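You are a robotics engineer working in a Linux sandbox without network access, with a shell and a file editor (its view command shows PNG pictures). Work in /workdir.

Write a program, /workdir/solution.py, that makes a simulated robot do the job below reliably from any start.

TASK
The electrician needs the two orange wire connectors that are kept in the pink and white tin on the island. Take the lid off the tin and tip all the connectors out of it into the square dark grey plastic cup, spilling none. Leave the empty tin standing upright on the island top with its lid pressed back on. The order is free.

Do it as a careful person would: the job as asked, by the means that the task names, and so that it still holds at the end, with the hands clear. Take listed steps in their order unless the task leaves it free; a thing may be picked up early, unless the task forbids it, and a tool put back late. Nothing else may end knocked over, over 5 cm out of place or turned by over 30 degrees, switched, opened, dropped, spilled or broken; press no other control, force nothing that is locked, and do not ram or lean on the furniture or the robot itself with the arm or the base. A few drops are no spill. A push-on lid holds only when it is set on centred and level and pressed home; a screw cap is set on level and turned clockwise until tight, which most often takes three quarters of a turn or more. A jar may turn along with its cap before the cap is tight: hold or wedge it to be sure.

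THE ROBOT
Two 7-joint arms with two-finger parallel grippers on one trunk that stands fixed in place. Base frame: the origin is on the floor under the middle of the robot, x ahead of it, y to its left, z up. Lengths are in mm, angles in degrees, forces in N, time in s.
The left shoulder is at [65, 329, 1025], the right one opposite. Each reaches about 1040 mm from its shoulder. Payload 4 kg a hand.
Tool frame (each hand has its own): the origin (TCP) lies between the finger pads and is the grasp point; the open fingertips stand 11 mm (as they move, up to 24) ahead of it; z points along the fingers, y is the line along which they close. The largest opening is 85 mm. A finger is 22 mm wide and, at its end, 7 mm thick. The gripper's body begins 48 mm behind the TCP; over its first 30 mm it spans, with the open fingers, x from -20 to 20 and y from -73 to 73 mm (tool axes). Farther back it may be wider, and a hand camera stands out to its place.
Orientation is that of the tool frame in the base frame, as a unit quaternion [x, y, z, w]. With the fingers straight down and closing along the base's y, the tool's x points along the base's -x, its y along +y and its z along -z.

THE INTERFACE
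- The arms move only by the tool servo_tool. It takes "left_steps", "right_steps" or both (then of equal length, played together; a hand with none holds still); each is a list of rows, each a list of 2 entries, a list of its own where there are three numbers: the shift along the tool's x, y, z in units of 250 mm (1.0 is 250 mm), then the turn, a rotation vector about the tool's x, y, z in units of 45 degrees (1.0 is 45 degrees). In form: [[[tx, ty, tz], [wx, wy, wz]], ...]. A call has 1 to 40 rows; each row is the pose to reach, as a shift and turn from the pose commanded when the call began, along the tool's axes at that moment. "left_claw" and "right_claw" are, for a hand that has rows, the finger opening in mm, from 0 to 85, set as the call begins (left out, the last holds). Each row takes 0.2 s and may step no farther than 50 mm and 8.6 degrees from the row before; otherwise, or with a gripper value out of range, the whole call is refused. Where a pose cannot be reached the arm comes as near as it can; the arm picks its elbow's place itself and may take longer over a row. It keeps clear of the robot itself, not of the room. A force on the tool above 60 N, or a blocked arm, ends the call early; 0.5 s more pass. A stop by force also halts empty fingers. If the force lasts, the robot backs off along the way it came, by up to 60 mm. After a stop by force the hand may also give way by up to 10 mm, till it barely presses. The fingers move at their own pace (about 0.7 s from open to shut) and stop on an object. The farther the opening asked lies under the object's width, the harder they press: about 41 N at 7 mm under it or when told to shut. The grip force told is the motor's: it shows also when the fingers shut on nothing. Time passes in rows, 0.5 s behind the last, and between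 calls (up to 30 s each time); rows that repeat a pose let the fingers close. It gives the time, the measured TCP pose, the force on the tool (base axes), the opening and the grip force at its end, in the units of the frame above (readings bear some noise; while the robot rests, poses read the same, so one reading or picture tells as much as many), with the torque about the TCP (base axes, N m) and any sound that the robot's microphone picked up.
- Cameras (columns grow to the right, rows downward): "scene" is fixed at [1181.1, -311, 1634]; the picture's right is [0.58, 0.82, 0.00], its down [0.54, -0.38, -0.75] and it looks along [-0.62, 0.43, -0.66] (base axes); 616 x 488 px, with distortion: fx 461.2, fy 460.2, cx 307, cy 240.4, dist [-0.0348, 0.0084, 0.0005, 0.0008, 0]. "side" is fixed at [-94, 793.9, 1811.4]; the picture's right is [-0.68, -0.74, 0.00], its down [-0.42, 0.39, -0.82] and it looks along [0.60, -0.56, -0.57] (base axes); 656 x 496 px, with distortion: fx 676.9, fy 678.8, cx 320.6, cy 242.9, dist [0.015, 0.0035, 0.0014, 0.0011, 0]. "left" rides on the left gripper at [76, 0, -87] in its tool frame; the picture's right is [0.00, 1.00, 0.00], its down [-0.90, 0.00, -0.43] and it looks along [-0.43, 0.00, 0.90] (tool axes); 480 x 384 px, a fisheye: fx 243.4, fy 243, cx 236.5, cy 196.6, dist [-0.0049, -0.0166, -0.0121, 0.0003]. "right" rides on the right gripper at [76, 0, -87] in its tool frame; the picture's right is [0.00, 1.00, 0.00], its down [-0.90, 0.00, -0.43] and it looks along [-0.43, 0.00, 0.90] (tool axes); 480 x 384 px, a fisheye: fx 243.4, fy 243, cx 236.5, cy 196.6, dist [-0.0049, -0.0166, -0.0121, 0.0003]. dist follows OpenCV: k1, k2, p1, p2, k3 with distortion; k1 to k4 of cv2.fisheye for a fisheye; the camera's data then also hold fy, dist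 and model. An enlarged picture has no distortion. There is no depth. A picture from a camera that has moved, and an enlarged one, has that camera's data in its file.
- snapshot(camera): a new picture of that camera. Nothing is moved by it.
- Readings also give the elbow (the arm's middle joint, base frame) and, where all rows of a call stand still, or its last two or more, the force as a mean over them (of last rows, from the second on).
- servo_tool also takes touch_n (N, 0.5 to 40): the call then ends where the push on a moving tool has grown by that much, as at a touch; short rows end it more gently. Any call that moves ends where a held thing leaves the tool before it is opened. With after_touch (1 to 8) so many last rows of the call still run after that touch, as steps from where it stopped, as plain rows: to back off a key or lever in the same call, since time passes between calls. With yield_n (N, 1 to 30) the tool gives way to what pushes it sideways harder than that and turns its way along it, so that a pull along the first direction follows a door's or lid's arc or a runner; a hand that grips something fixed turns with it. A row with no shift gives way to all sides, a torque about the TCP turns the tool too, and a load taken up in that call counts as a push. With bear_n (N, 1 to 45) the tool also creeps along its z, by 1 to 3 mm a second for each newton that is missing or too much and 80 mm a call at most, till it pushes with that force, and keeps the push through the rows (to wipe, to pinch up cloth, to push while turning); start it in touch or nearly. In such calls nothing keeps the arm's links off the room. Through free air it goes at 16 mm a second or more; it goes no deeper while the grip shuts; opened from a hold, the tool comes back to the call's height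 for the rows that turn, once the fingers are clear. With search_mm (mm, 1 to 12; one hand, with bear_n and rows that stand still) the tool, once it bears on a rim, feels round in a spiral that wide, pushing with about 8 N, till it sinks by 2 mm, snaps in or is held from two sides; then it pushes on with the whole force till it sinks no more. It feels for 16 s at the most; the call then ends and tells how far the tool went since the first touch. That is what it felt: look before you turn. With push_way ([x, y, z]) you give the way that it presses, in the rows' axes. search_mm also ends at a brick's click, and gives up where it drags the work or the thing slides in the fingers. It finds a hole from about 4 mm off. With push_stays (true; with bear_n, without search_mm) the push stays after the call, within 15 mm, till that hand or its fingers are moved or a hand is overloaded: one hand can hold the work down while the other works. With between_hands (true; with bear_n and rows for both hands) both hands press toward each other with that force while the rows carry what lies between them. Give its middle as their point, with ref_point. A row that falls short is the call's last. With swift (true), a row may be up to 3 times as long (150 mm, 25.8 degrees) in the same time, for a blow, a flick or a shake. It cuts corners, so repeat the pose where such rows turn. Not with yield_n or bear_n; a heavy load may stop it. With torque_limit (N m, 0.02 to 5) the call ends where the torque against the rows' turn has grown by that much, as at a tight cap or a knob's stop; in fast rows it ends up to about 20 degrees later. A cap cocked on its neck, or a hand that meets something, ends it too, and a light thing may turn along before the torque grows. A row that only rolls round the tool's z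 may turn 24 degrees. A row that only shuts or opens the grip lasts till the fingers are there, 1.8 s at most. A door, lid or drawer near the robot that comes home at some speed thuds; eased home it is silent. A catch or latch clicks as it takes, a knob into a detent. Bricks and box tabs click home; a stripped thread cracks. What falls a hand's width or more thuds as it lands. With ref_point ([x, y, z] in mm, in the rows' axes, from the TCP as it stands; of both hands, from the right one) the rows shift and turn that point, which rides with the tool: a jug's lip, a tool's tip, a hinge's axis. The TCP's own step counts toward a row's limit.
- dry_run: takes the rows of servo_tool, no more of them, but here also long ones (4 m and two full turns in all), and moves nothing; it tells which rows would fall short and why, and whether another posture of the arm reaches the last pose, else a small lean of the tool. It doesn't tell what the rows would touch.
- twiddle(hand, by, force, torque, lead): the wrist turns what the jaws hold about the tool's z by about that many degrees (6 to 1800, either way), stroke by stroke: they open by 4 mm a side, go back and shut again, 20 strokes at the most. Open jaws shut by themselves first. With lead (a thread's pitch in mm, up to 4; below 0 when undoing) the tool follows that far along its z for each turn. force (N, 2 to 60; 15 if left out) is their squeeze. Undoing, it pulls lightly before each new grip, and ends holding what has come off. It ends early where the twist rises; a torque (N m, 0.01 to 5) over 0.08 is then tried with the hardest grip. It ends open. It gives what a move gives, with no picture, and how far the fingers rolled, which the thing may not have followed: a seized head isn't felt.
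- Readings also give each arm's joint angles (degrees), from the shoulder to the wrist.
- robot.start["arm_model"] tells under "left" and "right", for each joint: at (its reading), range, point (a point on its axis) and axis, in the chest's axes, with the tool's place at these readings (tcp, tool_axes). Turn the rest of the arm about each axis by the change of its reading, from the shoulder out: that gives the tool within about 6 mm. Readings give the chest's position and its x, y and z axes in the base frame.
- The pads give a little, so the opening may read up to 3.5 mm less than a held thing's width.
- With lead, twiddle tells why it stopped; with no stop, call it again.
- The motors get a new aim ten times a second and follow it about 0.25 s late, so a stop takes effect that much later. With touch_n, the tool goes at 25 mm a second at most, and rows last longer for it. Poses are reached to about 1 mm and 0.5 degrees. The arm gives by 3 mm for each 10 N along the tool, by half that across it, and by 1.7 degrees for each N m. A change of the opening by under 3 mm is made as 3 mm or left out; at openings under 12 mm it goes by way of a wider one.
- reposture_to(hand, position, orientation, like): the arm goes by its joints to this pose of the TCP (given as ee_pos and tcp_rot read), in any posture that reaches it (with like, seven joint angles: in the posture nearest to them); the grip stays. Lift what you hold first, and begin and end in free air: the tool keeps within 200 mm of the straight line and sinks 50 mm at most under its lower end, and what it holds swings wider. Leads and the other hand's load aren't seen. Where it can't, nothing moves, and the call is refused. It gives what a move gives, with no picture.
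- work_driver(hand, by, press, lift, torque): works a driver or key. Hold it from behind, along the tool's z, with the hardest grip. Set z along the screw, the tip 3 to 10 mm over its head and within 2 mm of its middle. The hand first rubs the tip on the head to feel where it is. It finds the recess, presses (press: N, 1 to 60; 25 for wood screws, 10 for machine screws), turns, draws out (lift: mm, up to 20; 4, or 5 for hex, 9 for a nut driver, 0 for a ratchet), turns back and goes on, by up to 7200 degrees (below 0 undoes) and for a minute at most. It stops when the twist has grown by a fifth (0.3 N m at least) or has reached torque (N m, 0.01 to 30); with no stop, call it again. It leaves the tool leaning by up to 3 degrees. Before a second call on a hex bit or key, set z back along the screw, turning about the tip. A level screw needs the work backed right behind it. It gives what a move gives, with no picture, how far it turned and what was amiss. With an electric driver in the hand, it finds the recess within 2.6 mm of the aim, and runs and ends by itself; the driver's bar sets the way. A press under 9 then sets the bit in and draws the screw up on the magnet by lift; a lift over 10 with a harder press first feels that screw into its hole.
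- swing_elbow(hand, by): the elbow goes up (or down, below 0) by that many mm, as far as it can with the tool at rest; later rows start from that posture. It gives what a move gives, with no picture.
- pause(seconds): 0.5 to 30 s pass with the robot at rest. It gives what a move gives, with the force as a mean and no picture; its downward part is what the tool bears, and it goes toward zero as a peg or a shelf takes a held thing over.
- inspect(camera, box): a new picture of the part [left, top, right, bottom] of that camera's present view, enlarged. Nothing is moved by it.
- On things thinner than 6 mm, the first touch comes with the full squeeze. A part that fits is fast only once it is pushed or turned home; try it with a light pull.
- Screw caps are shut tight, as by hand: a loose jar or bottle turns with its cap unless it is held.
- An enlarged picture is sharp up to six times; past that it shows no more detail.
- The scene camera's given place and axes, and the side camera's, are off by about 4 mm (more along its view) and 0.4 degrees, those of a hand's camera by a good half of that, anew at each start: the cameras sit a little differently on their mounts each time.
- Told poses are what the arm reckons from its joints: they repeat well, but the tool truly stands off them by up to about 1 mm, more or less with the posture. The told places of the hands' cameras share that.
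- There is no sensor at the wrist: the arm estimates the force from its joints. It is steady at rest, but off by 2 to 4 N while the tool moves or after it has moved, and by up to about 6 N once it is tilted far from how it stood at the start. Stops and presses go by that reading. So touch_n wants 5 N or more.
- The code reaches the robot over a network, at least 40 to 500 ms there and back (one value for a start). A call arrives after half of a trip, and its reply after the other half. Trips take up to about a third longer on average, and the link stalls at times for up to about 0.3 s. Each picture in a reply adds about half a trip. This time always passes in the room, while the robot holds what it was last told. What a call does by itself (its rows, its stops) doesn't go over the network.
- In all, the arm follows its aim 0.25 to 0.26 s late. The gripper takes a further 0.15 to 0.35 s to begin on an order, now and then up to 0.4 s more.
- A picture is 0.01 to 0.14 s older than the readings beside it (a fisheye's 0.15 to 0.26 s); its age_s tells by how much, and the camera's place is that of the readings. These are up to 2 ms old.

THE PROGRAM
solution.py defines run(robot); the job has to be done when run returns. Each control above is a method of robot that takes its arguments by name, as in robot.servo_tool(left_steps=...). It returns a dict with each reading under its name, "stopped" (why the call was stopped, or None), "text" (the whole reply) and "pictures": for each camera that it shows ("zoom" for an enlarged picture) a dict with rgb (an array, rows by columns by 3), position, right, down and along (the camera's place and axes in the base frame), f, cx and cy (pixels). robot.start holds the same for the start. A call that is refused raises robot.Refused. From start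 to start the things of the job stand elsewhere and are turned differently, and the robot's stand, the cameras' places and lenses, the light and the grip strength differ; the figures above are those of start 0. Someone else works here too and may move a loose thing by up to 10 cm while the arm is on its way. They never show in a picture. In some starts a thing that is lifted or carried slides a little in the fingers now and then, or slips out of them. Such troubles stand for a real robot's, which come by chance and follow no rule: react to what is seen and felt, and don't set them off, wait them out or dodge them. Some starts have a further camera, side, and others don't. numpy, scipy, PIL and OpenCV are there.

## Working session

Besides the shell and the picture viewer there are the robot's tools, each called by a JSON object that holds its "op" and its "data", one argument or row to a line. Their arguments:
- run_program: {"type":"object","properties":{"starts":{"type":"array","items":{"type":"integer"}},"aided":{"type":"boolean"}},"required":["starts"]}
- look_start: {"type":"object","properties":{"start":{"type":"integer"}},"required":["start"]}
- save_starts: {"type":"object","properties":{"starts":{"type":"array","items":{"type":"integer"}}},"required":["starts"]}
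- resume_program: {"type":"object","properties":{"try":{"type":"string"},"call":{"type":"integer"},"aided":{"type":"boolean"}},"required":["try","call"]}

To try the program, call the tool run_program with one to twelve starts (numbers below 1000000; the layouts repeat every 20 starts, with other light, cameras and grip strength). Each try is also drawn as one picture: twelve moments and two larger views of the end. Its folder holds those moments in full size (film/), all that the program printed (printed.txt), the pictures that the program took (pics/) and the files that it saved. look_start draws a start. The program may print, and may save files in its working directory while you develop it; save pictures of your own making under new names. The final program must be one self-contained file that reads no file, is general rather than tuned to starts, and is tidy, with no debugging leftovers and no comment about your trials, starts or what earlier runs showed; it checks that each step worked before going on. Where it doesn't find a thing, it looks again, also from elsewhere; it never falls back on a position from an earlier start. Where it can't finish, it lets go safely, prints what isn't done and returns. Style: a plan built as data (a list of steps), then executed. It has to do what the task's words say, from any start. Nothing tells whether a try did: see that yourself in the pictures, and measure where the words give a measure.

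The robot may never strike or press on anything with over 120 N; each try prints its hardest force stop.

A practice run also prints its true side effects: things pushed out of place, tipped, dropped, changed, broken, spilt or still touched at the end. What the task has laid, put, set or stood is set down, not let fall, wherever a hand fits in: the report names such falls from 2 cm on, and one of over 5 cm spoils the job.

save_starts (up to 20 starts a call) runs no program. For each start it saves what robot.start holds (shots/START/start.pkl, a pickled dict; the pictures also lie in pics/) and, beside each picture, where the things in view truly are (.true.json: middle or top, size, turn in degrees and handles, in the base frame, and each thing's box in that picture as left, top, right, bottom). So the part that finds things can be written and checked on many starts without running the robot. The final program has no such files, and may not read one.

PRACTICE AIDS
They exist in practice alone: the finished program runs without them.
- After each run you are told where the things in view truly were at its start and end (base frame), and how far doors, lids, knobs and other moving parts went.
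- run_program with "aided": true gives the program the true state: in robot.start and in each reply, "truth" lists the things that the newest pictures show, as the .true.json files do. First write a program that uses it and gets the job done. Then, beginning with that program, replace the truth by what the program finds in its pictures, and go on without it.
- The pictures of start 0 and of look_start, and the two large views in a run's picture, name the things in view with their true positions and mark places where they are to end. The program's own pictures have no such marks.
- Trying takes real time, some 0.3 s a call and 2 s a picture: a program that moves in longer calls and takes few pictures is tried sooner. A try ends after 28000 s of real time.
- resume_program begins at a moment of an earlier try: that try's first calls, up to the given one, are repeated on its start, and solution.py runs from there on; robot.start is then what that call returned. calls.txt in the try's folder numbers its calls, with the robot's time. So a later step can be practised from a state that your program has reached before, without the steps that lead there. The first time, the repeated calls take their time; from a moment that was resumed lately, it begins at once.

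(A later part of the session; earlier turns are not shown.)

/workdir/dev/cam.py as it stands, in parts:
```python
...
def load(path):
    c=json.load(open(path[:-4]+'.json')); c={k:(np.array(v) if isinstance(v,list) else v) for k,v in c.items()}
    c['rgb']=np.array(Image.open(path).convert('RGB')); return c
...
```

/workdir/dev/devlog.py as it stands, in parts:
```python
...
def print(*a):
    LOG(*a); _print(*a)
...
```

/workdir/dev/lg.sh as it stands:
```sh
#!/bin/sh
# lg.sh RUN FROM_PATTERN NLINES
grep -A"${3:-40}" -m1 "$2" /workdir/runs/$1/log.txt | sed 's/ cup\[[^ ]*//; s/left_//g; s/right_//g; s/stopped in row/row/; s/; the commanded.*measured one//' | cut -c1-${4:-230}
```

View /workdir/dev/m1.png

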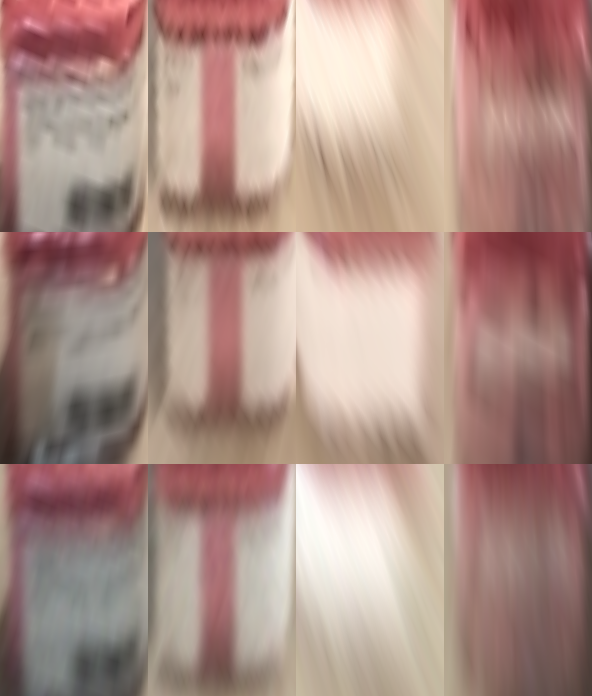

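```bash
cd /workdir; dev/lg.sh 013_start135 "STEP steady_tin" 62 200 | sed 's/F=[^w]*w=/w=/; s/|.*//' 
```

```text
STEP steady_tin cpu=12
   steady_tin cost -1.0 of 4
  #36 51.1 swi l {'by': 250} p=[553.7,175.3,1101.8] w=85.2 q=[33,14,21,84,-7,63,6]   
  #37 52.9 ser l  p=[590.6,159.8,1093.2] w=85.2 q=[27,36,23,48,-13,98,-10]   
  #38 53.8 swi l {'by': 250} p=[590.5,159.7,1093.5] w=85.2 q=[27,36,23,48,-13,97,-10]   
  #39 54.7 swi r {'by': 250} p=[436.9,-268.5,1230.0] w=85.2 q=[-11,5,25,96,-59,99,109]   
Could not take the lid off: reposture_to was refused: it found no way there; nothing moved
STEP put_back cpu=13
STEP lower_in_place cpu=13
STEP clear_worker cpu=13
  #40 56.7 ser l  p=[567.7,171.8,1206.9] w=85.2 q=[27,24,22,48,-13,98,-10]   
STEP clear_helper cpu=13
STEP take_stock cpu=13
   look_down cost 0.1 of 1
  #41 57.7 swi l {'by': 250} p=[567.9,171.8,1206.2] w=85.2 q=[27,24,22,48,-13,98,-10]   
  #42 59.5 ser l  p=[551.0,172.2,1102.8] w=85.2 q=[33,14,20,84,-7,63,7]   
  #43 60.4 swi l {'by': 250} p=[551.1,172.3,1102.6] w=85.2 q=[33,14,20,84,-7,63,7]   
   rec3 locate shut tin: [591.1,159.3,892.3] y-90.1 q=1.00 moved=[0.4,-0.0] err=[3.1,-0.7] -0.1
STEP steady_tin cpu=13
   steady_tin cost -1.0 of 4
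  #46 62.4 swi l {'by': 250} p=[551.1,172.3,1102.7] w=85.2 q=[33,14,20,84,-7,63,7]   
  #47 64.2 ser l  p=[591.2,159.5,1093.7] w=85.2 q=[27,36,23,48,-13,98,-10]   
  #48 65.1 swi l {'by': 250} p=[591.2,159.7,1093.8] w=85.2 q=[27,36,23,48,-13,98,-10]   
  #49 66.0 swi r {'by': 250} p=[437.0,-268.4,1230.0] w=85.2 q=[-11,5,25,96,-59,99,108]   
Could not take the lid off: reposture_to was refused: it found no way there; nothing moved
STEP put_back cpu=14
STEP lower_in_place cpu=14
STEP clear_worker cpu=14
  #50 68.1 ser l  p=[567.3,171.0,1206.4] w=85.2 q=[27,24,22,49,-13,97,-10]   
STEP clear_helper cpu=14
STEP take_stock cpu=14
   look_down cost 0.1 of 1
  #51 69.0 swi l {'by': 250} p=[567.4,171.0,1206.3] w=85.2 q=[27,24,22,49,-13,97,-10]   
  #52 70.8 ser l  p=[550.9,172.1,1102.7] w=85.2 q=[31,14,18,84,-6,64,6]   
  #53 71.7 swi l {'by': 250} p=[551.1,172.2,1102.5] w=85.2 q=[31,14,18,84,-6,64,6]   
   rec4 locate shut tin: [591.0,159.5,892.2] y-90.1 q=1.00 moved=[-0.1,0.2] err=[3.0,-0.5] -0.1
STEP steady_tin cpu=14
   steady_tin cost -1.0 of 4
  #56 73.9 swi l {'by': 250} p=[551.1,172.2,1102.6] w=85.2 q=[31,14,18,84,-6,64,6]   
  #57 75.7 ser l  p=[591.2,159.5,1094.4] w=85.2 q=[28,36,24,49,-14,97,-10]   
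  #58 76.6 swi l {'by': 250} p=[591.1,159.6,1094.5] w=85.2 q=[28,36,24,49,-14,97,-10]   
  #59 77.5 swi r {'by': 250} p=[437.0,-268.5,1230.0] w=85.2 q=[-11,5,25,96,-59,99,108]   
  #60 87.2 rep r  p=[432.9,135.8,1212.4] w=85.2 q=[76,24,-7,90,-95,-77,58]   
  #61 88.8 ser r  p=[438.9,159.6,1117.4] w=85.2 q=[76,34,-7,90,-95,-78,58]   
   rec5 locate shut tin: [591.9,160.2,890.6] y-90.2 q=0.90 moved=[0.9,0.7] err=[3.9,0.2] -0.2
  #64 91.4 ser r  p=[510.2,161.1,966.3] w=85.2 q=[71,50,-3,92,-85,-70,40]   
   rec6 locate shut tin: [591.7,160.3,890.4] y-90.1 q=0.93 moved=[-0.2,0.0] err=[3.7,0.3] -0.1
  #67 95.8 ser r {'touch_n': 8} p=[586.8,160.6,946.7] w=85.2 q=[65,54,0,86,-80,-63,40]   
   rec7 locate shut tin: [591.8,160.2,890.8] y-90.2 q=0.92 moved=[0.1,-0.0] err=[3.8,0.2] -0.2
  #70 98.1 ser r {'claw': 64.0} p=[586.5,160.8,946.8] w=73.6 q=[65,55,0,86,-80,-64,40]   
STEP pull_lid cpu=15
   rec8 locate shut tin: [591.8,160.1,890.7] y-90.4 q=0.93 moved=[0.0,-0.2] err=[3.8,0.1] -0.4
  #73 100.2 ser l  p=[591.6,160.2,1024.4] w=85.2 q=[29,36,23,61,-13,85,-8]   
  #74 102.8 ser l {'touch_n': 8} p=[592.0,160.4,999.4] w=85.2 q=[29,37,22,64,-13,81,-8]   
  #75 104.8 ser l {'claw': 72.0} p=[592.0,160.1,999.8] w=81.6 q=[29,37,22,64,-13,81,-8]   
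  #76 107.0 ser l  p=[592.4,160.6,1024.4] w=81.6 q=[28,36,22,61,-13,85,-8]  pop 
  #77 108.2 ser l  p=[591.2,159.8,1044.6] w=81.6 q=[28,36,22,58,-13,89,-9]   
   rec9 in_hand lid: change=[0.8,0.1,0.8] [0.0,-0.1,0.1] tool_in_thing=[-0.6,-0.1,11.0]
STEP lay_lid_down cpu=16
   lay_lid_down cost 5.5 of 21
  #79 112.6 ser l  p=[537.0,418.9,936.0] w=81.6 q=[5,30,24,89,-13,64,23]   
  #80 116.2 ser l {'touch_n': 6.0} p=[537.6,418.9,901.5] w=81.6 q=[5,33,25,92,-15,59,25] row 15 (left hand): the force on the tool changed by as much as was asked;
  #81 118.0 ser l {'claw': 85.0} p=[537.6,418.9,901.6] w=85.2 q=[5,33,25,92,-15,59,25]   
```

```bash
cd /workdir; for r in 131 133 134; do dev/lg.sh 013_start$r "STEP press_lid" 14 260 | sed 's/q=\[[^]]*\]//; s/tor\[[^ ]*//g' | tail -9; done
```

```text
  #131 256.2 ser l {'bear_n': 30} p=[632.1,110.3,1030.5] F=[-4.4,0.9,29.8] M=[0.47,0.19,-0.09] w=0.0    | tin[632,111,946]y89t0  lid[631,111,998]y89t0
  #132 257.9 ser l  p=[632.8,110.1,1030.7] F=[-1.9,0.0,12.3] M=[0.07,-0.15,-0.06] w=0.0    | tin[632,111,946]y89t0  lid[631,111,998]y89t0
  #133 259.7 ser l  p=[633.5,111.5,1036.4] F=[-1.4,0.1,-1.3] M=[0.2,-0.3,-0.06] w=0.0    | tin[632,111,946]y89t0  lid[631,111,998]y89t0
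  #134 261.1 ser l  p=[631.6,110.7,1045.5] F=[-0.9,0.1,-1.2] M=[0.2,-0.17,-0.12] w=0.0    | tin[632,111,946]y89t0  lid[631,111,998]y89t0
  #135 262.7 ser l {'claw': 85.0} p=[632.6,111.4,1059.8] F=[-1.3,0.9,-0.6] M=[-0.16,-0.34,-0.17] w=84.8    | tin[632,111,946]y89t0  lid[631,111,998]y89t0
   rec27 locate shut tin: [632.5,110.7,890.0] y-90.9 q=1.00 moved=[0.1,-0.2] err=[1.5,-0.3] 0.1
STEP clear_worker cpu=18
  #138 266.0 ser l  p=[607.5,117.8,1206.9] F=[-0.2,0.4,-0.5] M=[0.05,-0.12,-0.03] w=84.8    | tin[632,111,946]y89t0  lid[631,111,998]y89t0
Done: the connectors are in the cup and the empty tin stands shut.
  #124 243.1 ser l {'bear_n': 30} p=[684.6,211.0,1029.7] F=[-3.4,0.7,29.9] M=[0.19,0.32,0.08] w=0.0    | tin[685,211,946]y89t0  lid[684,210,998]y89t0
  #125 244.9 ser l  p=[685.5,210.7,1029.8] F=[-2.4,-1.4,11.0] M=[0.12,0.05,-0.08] w=0.0    | tin[685,211,946]y89t0  lid[685,210,998]y89t0
  #126 246.8 ser l  p=[685.9,211.5,1035.8] F=[0.3,-1.2,-3.1] M=[0.23,-0.12,-0.24] w=0.0    | tin[685,211,946]y89t0  lid[684,210,998]y89t0
  #127 248.2 ser l  p=[685.2,210.9,1044.7] F=[0.9,-0.6,-4.3] M=[0.16,0.05,-0.13] w=0.0    | tin[685,211,946]y89t0  lid[684,210,998]y89t0
  #128 249.6 ser l {'claw': 85.0} p=[685.3,210.5,1059.5] F=[1.8,-0.1,-4.2] M=[0.11,0.16,-0.09] w=78.8    | tin[685,211,946]y89t0  lid[684,210,998]y89t0
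   rec27 locate shut tin: [685.5,210.9,891.4] y-90.8 q=0.98 moved=[0.3,-0.1] err=[1.5,0.9] 0.2
STEP clear_worker cpu=18
  #131 252.4 ser l {'claw': 85.0} p=[685.3,210.5,1059.5] F=[2.1,-0.3,-4.2] M=[0.13,0.18,-0.09] w=84.8    | tin[685,211,946]y89t0  lid[684,210,998]y89t0
  #132 253.7 ser l  p=[685.3,210.5,1059.5] F=[2.0,-0.1,-4.2] M=[0.09,0.18,-0.09] w=84.8    | tin[685,211,946]y89t0  lid[684,210,998]y89t0
  #131 223.8 ser l {'bear_n': 30} p=[634.1,110.3,1029.9] F=[-3.3,2.9,29.8] M=[-0.07,0.41,0.1] w=0.0    | tin[632,109,946]y90t0   lid[632,109,997]y90t0
  #132 225.5 ser l  p=[634.6,110.0,1030.3] F=[-0.9,1.3,10.0] M=[-0.1,0.13,0.15] w=0.0    | tin[632,109,946]y90t0   lid[632,109,997]y90t0
  #133 226.9 ser l  p=[633.6,110.8,1037.7] F=[-1.0,1.1,0.2] M=[-0.14,-0.01,-0.02] w=0.0    | tin[632,109,946]y90t0   lid[632,109,997]y90t0
  #134 228.1 ser l  p=[633.9,109.9,1044.8] F=[-0.2,-0.3,-0.4] M=[0.11,-0.02,0.07] w=0.0    | tin[632,109,946]y90t0   lid[632,109,997]y90t0
  #135 229.3 ser l {'claw': 85.0} p=[633.5,111.0,1059.7] F=[1.0,0.3,0.0] M=[0.05,0.12,0.09] w=85.2    | tin[632,109,946]y90t0   lid[632,109,997]y90t0
   rec27 locate shut tin: [634.0,110.1,892.0] y-89.5 q=0.97 moved=[0.1,-0.2] err=[2.0,1.1] 0.5
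STEP clear_worker cpu=18
  #138 231.7 ser l  p=[609.0,121.7,1207.6] F=[0.9,0.5,-0.7] M=[-0.11,0.13,0.06] w=85.2    | tin[632,109,946]y90t0   lid[632,109,997]y90t0
Done: the connectors are in the cup and the empty tin stands shut.
```

```bash
cd /workdir; for r in 131 133 134 122; do echo == $r; grep -m1 "lid\[" runs/013_start$r/log.txt | sed 's/.*|//'; dev/lg.sh 013_start$r "STEP set_lid_on" 22 260 | sed 's/q=\[[^]]*\]//; s/tor\[[^ ]*//g; s/(left hand): the force.*asked;//' | grep -E "touch|bear|locate|claw"; done
```

```text
== 131
 tin[630,111,946]y90t0 cup[797,223,932]y75t0 lid[630,111,997]y90t0
   rec25 locate open tin: [632.8,110.8,889.3] y-90.8 q=1.00 moved=[-0.7,0.1] err=[0.8,-0.2] 0.2
  #122 240.2 ser l {'touch_n': 6.0} p=[632.6,110.8,1002.0] F=[-1.5,0.7,1.0] M=[0.06,-0.22,-0.13] w=81.5  row 19  the commanded pose now l  | tin[631,111,946]y89t0 
  #123 242.3 ser l {'claw': 85.0} p=[632.7,110.8,1002.1] F=[-1.5,0.5,-0.2] M=[0.07,-0.28,-0.14] w=85.2    | tin[631,111,946]y89t0  lid[631,111,998]y89t0
   rec26 locate shut tin: [632.4,110.9,889.8] y-90.9 q=1.00 moved=[-0.4,0.0] err=[1.4,-0.1] 0.1
  #127 248.7 ser l {'claw': 0} p=[632.6,110.9,1056.7] F=[-0.8,0.0,-1.5] M=[0.13,-0.2,0.09] w=0.0    | tin[631,111,946]y89t0  lid[631,111,998]y89t0
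  #129 252.5 ser l {'touch_n': 6.0} p=[632.4,110.3,1031.0] F=[-1.0,-1.3,1.0] M=[0.39,-0.08,-0.08] w=0.0  row 9  the commanded pose now li snap | tin[631,111,946]y89t0 t
  #130 254.3 ser l {'bear_n': 15} p=[632.2,110.3,1030.7] F=[-2.2,-0.5,14.6] M=[0.42,-0.01,-0.07] w=0.0    | tin[632,111,946]y89t0  lid[631,111,998]y89t0
  #131 256.2 ser l {'bear_n': 30} p=[632.1,110.3,1030.5] F=[-4.4,0.9,29.8] M=[0.47,0.19,-0.09] w=0.0    | tin[632,111,946]y89t0  lid[631,111,998]y89t0
  #135 262.7 ser l {'claw': 85.0} p=[632.6,111.4,1059.8] F=[-1.3,0.9,-0.6] M=[-0.16,-0.34,-0.17] w=84.8    | tin[632,111,946]y89t0  lid[631,111,998]y89t0
   rec27 locate shut tin: [632.5,110.7,890.0] y-90.9 q=1.00 moved=[0.1,-0.2] err=[1.5,-0.3] 0.1
== 133
 tin[682,210,946]y90t0 cup[855,270,932]y-138t0 lid[682,210,997]y90t0
   rec25 locate open tin: [685.8,211.1,890.4] y-0.9 q=1.00 moved=[-0.1,-0.9] err=[0.8,0.1] 0.1
  #115 226.9 ser l {'touch_n': 6.0} p=[685.3,211.1,1001.2] F=[1.3,-1.5,-0.6] M=[0.32,0.18,0.1] w=81.6  row 18  the commanded pose now l  | tin[685,211,946]y89t0 lid[684,2
  #116 229.1 ser l {'claw': 85.0} p=[685.3,211.1,1001.3] F=[1.0,-1.5,-1.7] M=[0.32,0.15,0.11] w=85.2    | tin[685,211,946]y89t0 lid[684,211,998]y89t0
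   rec26 locate shut tin: [685.2,211.0,891.3] y-90.8 q=0.98 moved=[-0.6,-0.1] err=[1.2,0.0] 0.2
  #120 235.5 ser l {'claw': 0} p=[685.6,211.5,1055.4] F=[0.6,-2.3,-0.6] M=[0.34,-0.16,-0.03] w=0.0    | tin[685,211,946]y89t0  lid[684,211,998]y89t0
  #122 239.4 ser l {'touch_n': 6.0} p=[684.9,210.9,1030.2] F=[-0.1,-0.7,-0.3] M=[0.12,-0.04,0.01] w=0.0  row 9  the commanded pose now li snap | tin[685,211,946]y89t0 tor
  #123 241.3 ser l {'bear_n': 15} p=[684.7,211.0,1029.9] F=[-1.3,0.0,15.2] M=[0.18,0.13,0.08] w=0.0    | tin[685,211,946]y89t0  lid[684,210,998]y89t0
  #124 243.1 ser l {'bear_n': 30} p=[684.6,211.0,1029.7] F=[-3.4,0.7,29.9] M=[0.19,0.32,0.08] w=0.0    | tin[685,211,946]y89t0  lid[684,210,998]y89t0
  #128 249.6 ser l {'claw': 85.0} p=[685.3,210.5,1059.5] F=[1.8,-0.1,-4.2] M=[0.11,0.16,-0.09] w=78.8    | tin[685,211,946]y89t0  lid[684,210,998]y89t0
   rec27 locate shut tin: [685.5,210.9,891.4] y-90.8 q=0.98 moved=[0.3,-0.1] err=[1.5,0.9] 0.2
  #131 252.4 ser l {'claw': 85.0} p=[685.3,210.5,1059.5] F=[2.1,-0.3,-4.2] M=[0.13,0.18,-0.09] w=84.8    | tin[685,211,946]y89t0  lid[684,210,998]y89t0
== 134
 tin[630,110,946]y90t0 cup[818,194,932]y120t0 lid[630,110,997]y90t0
   rec25 locate open tin: [634.2,110.8,892.0] y-89.5 q=1.00 moved=[-0.0,0.8] err=[2.2,1.8] 0.5
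  #122 210.4 ser l {'touch_n': 6.0} p=[633.6,110.4,1002.3] F=[0.1,0.7,0.6] M=[0.03,0.09,0.25] w=81.6  row 17  the commanded pose now l  | tin[632,109,946]y90t0 lid[632,1
  #123 212.2 ser l {'claw': 85.0} p=[633.6,110.4,1002.3] F=[0.2,0.6,-0.2] M=[0.05,0.08,0.25] w=85.2    | tin[632,109,946]y90t0 lid[632,110,998]y90t0
   rec26 locate shut tin: [633.8,110.3,892.9] y90.5 q=0.98 moved=[-0.3,-0.4] err=[1.8,0.3] 0.5
  #127 217.7 ser l {'claw': 0} p=[634.1,110.4,1057.1] F=[-0.2,-0.3,-2.0] M=[0.08,0.03,0.11] w=0.0    | tin[632,109,946]y90t0   lid[632,110,998]y90t0
  #129 220.6 ser l {'touch_n': 6.0} p=[634.1,110.4,1031.5] F=[0.1,1.0,1.6] M=[-0.08,0.08,0.11] w=0.0  row 6  the commanded pose now li  | tin[632,109,946]y90t0 
  #130 222.2 ser l {'bear_n': 15} p=[634.2,110.2,1030.2] F=[-0.9,1.7,13.4] M=[-0.1,0.23,0.11] w=0.0   snap | tin[632,109,946]y90t0   lid[632,109,997]y90t0
  #131 223.8 ser l {'bear_n': 30} p=[634.1,110.3,1029.9] F=[-3.3,2.9,29.8] M=[-0.07,0.41,0.1] w=0.0    | tin[632,109,946]y90t0   lid[632,109,997]y90t0
  #135 229.3 ser l {'claw': 85.0} p=[633.5,111.0,1059.7] F=[1.0,0.3,0.0] M=[0.05,0.12,0.09] w=85.2    | tin[632,109,946]y90t0   lid[632,109,997]y90t0
   rec27 locate shut tin: [634.0,110.1,892.0] y-89.5 q=0.97 moved=[0.1,-0.2] err=[2.0,1.1] 0.5
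== 122
 tin[572,160,946]y90t0 cup[804,39,932]y48t0 lid[572,160,997]y90t0
   rec25 locate open tin: [571.5,161.0,888.8] y179.9 q=1.00 moved=[-1.1,0.1] err=[-0.5,0.0] -0.1
  #119 227.2 ser l {'touch_n': 6.0} p=[572.5,161.4,1001.9] F=[-0.9,-0.6,2.2] M=[0.08,-0.19,0.08] w=81.5  row 19  the commanded pose now l  | tin[572,161,946]y90t0 lid[57
  #120 229.1 ser l {'claw': 85.0} p=[572.5,161.3,1001.9] F=[-0.7,-0.7,1.4] M=[0.07,-0.17,0.09] w=85.0    | tin[572,161,946]y90t0 lid[573,161,998]y90t0
   rec26 locate shut tin: [571.9,161.3,889.5] y-179.6 q=1.00 moved=[0.4,0.3] err=[-1.1,0.3] 0.4
  #124 234.6 ser l {'claw': 0} p=[572.1,161.2,1057.1] F=[-0.2,0.1,-0.7] M=[0.1,-0.02,0.2] w=0.0    | tin[572,161,946]y90t0  lid[573,161,998]y90t0
  #126 237.8 ser l {'touch_n': 6.0} p=[572.5,161.3,1031.3] F=[-1.3,0.0,1.8] M=[0.03,-0.27,0.17] w=0.0  row 7  the commanded pose now li  | tin[572,161,946]y90t0 
  #127 239.5 ser l {'bear_n': 15} p=[572.1,161.2,1029.7] F=[-3.7,1.2,13.3] M=[0.11,-0.07,0.21] w=0.0   snap | tin[572,161,946]y90t0  lid[572,161,997]y90t0
  #128 241.1 ser l {'bear_n': 30} p=[572.1,161.1,1029.4] F=[-6.2,2.8,30.3] M=[0.17,-0.03,0.22] w=0.0    | tin[573,161,946]y90t0  lid[573,161,997]y90t0
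  #131 245.8 ser l {'claw': 85.0} p=[571.8,160.8,1060.3] F=[-0.3,0.7,-1.0] M=[0.05,-0.21,0.18] w=85.0    | tin[573,161,946]y90t0  lid[573,161,997]y90t0
   rec27 locate shut tin: [571.7,161.4,888.3] y-179.5 q=0.97 moved=[-0.2,0.1] err=[-1.3,0.4] 0.5
```

```bash
cd /workdir; grep -c "refused" runs/01*/log.txt | grep -v ":0"; grep -h " rep " -B1 runs/01[123]*/log.txt | sed 's/F=[^w]*w=/w=/; s/|.*//' | cut -c1-110 | head -50; cat dev/ed.py; sed -n 1,30p dev/recs.py
```

```text
runs/013_start135/log.txt:2
   look_down cost 0.5 of 1
  #80 174.1 rep l  p=[513.8,225.9,1202.7] w=85.3 q=[18,-2,5,88,1,62,0]   
--
  #6 16.0 swi l {'by': 250} p=[531.8,214.4,1222.5] w=85.2 q=[52,12,53,68,-14,85,12]   
  #7 19.3 rep l  p=[531.9,214.9,1222.3] w=85.2 q=[14,10,2,66,-1,84,1]   
--
  #6 17.0 swi l {'by': 250} p=[526.4,175.5,1222.7] w=85.1 q=[60,15,60,67,-18,86,14]   
  #7 20.6 rep l  p=[526.6,175.2,1222.1] w=85.1 q=[19,11,1,65,0,84,0]   
--
  #59 77.5 swi r {'by': 250} p=[437.0,-268.5,1230.0] w=85.2 q=[-11,5,25,96,-59,99,108]   
  #60 87.2 rep r  p=[432.9,135.8,1212.4] w=85.2 q=[76,24,-7,90,-95,-77,58]   
--
  #89 139.6 swi r {'by': 250} p=[437.0,-268.1,1229.9] w=85.2 q=[6,-18,26,114,-51,58,80]   
  #90 145.3 rep r  p=[436.7,-269.1,1230.4] w=85.2 q=[90,-56,36,114,48,55,-16]   
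--
  #6 17.6 swi l {'by': 250} p=[531.2,219.0,1221.7] w=85.3 q=[56,13,60,68,-16,86,13]   
  #7 21.2 rep l  p=[531.4,219.4,1222.1] w=85.3 q=[13,10,-1,66,0,84,0]   
--
  #70 142.6 ser l  p=[551.3,206.5,1206.9] w=85.3 q=[-26,21,-18,73,-45,86,111]   
  #71 154.9 rep l  p=[553.5,213.5,1204.9] w=85.3 q=[-16,22,1,74,126,-92,-63]   
def sub(path, old, new, n=1):
    path='/workdir/src/'+path; s=open(path).read(); assert s.count(old)==n,(path,old,s.count(old)); open(path,'w').write(s.replace(old,new))
import pickle,glob,os
def recs(pattern='runs/0*',kind=None,shape=None):
    for f in sorted(glob.glob(f'/workdir/{pattern}/rec*.pkl')):
        if kind and kind not in os.path.basename(f): continue
        r=pickle.load(open(f,'rb'))
        if shape and r.get('shape') not in shape: continue
        r['run']=f.split('/')[-2]; r['n']=int(os.path.basename(f)[3:].split('_')[0]); r['name']=f"{r['run'][1:3]}s{r['run'][9:]}:{r['n']}"
        yield r
```

```bash
cd /workdir; dev/lg.sh 013_start124 "STEP lay_lid_down" 26 250 | sed 's/F=[^w]*w=/w=/; s/tor\[[^ ]*//g'; python - <<'E'
import pickle
s=pickle.load(open('/workdir/shots/0/start.pkl','rb'))
print(s['arm_model']['left']['range'])
E
```

```text
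STEP lay_lid_down cpu=13
   lay_lid_down cost 2.8 of 25
  #55 85.0 ser l  p=[547.8,439.4,982.7] w=72.4 q=[4,30,27,81,-14,73,-66] row 15 (left hand): the held thing left the tool thud | tin[554,160,946]y90t0   lid[548,444,900]y
Could not take the lid off: row 15 (left hand): the held thing left the tool
STEP put_back cpu=13
STEP lower_in_place cpu=13
STEP clear_worker cpu=13
  #56 87.1 ser l {'claw': 85.0} p=[547.7,439.7,982.7] w=85.2 q=[4,30,27,81,-14,73,-66]   | tin[554,160,946]y90t0   lid[548,444,899]y90t0
  #57 89.7 ser l  p=[547.7,439.8,1048.2] w=85.2 q=[4,28,28,72,-12,83,-68]   | tin[554,160,947]y90t0   lid[548,444,899]y90t0
  #58 92.0 ser l  p=[510.9,441.3,1210.7] w=85.2 q=[4,8,28,72,-13,84,-68]   | tin[554,160,946]y90t0   lid[548,444,899]y90t0
STEP clear_helper cpu=13
  #59 94.0 ser r {'claw': 85.0} p=[553.4,154.4,946.5] w=85.2 q=[22,53,2,90,-98,68,142]   | tin[554,160,946]y90t0   lid[548,444,899]y90t0
  #60 95.8 ser r  p=[553.2,77.4,966.8] w=85.2 q=[15,49,4,95,-93,74,142]   | tin[554,160,946]y90t0   lid[548,444,899]y90t0
  #61 97.7 ser r  p=[553.6,6.8,1117.4] w=85.2 q=[9,34,8,91,-83,82,123]   | tin[554,160,946]y90t0   lid[548,444,899]y90t0
  #62 101.2 ser r  p=[436.9,-268.9,1229.3] w=85.2 q=[-10,-11,21,110,-58,74,92]   | tin[554,160,946]y90t0   lid[548,444,899]y90t0
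  #63 102.2 swi r {'by': 250} p=[437.1,-268.7,1229.2] w=85.2 q=[-9,-11,21,110,-58,74,92]   | tin[554,160,946]y90t0   lid[548,444,899]y90t0
STEP take_stock cpu=13
   look_down cost 0.2 of 1
  #64 103.2 swi l {'by': 250} p=[511.1,441.1,1210.5] w=85.2 q=[4,8,28,72,-13,84,-68]   | tin[554,160,946]y90t0   lid[548,444,899]y90t0
  #65 108.6 ser l  p=[514.1,173.5,1101.5] w=85.2 q=[21,9,3,90,0,61,1]   | tin[554,160,946]y90t0   lid[548,444,899]y90t0
   rec8 locate open tin: [555.0,158.8,890.9] y-0.2 q=1.00 moved=[1.8,-0.9] err=[1.0,-1.2] -0.2
   look_down cost 0.1 of 1
  #67 112.8 ser l  p=[508.5,431.6,1101.2] w=85.2 q=[2,6,17,94,-3,61,4]   | tin[554,160,946]y90t0   lid[548,444,899]y90t0
  #68 113.7 swi l {'by': 250} p=[508.6,431.3,1101.2] w=85.2 q=[2,6,17,94,-3,61,4]   | tin[554,160,946]y90t0   lid[548,444,899]y90t0
   rec9 locate lid: [548.4,442.7,892.9] y90.3 q=1.00 moved=[0.6,3.2] err=[0.4,-1.3] 0.3
STEP take_tin cpu=15
   look_down cost 1.1 of 18
[[-175.0, 175.0], [-126.0, 126.0], [-175.0, 175.0], [2.0, 145.0], [-175.0, 175.0], [-117.0, 117.0], [-175.0, 175.0]]
```

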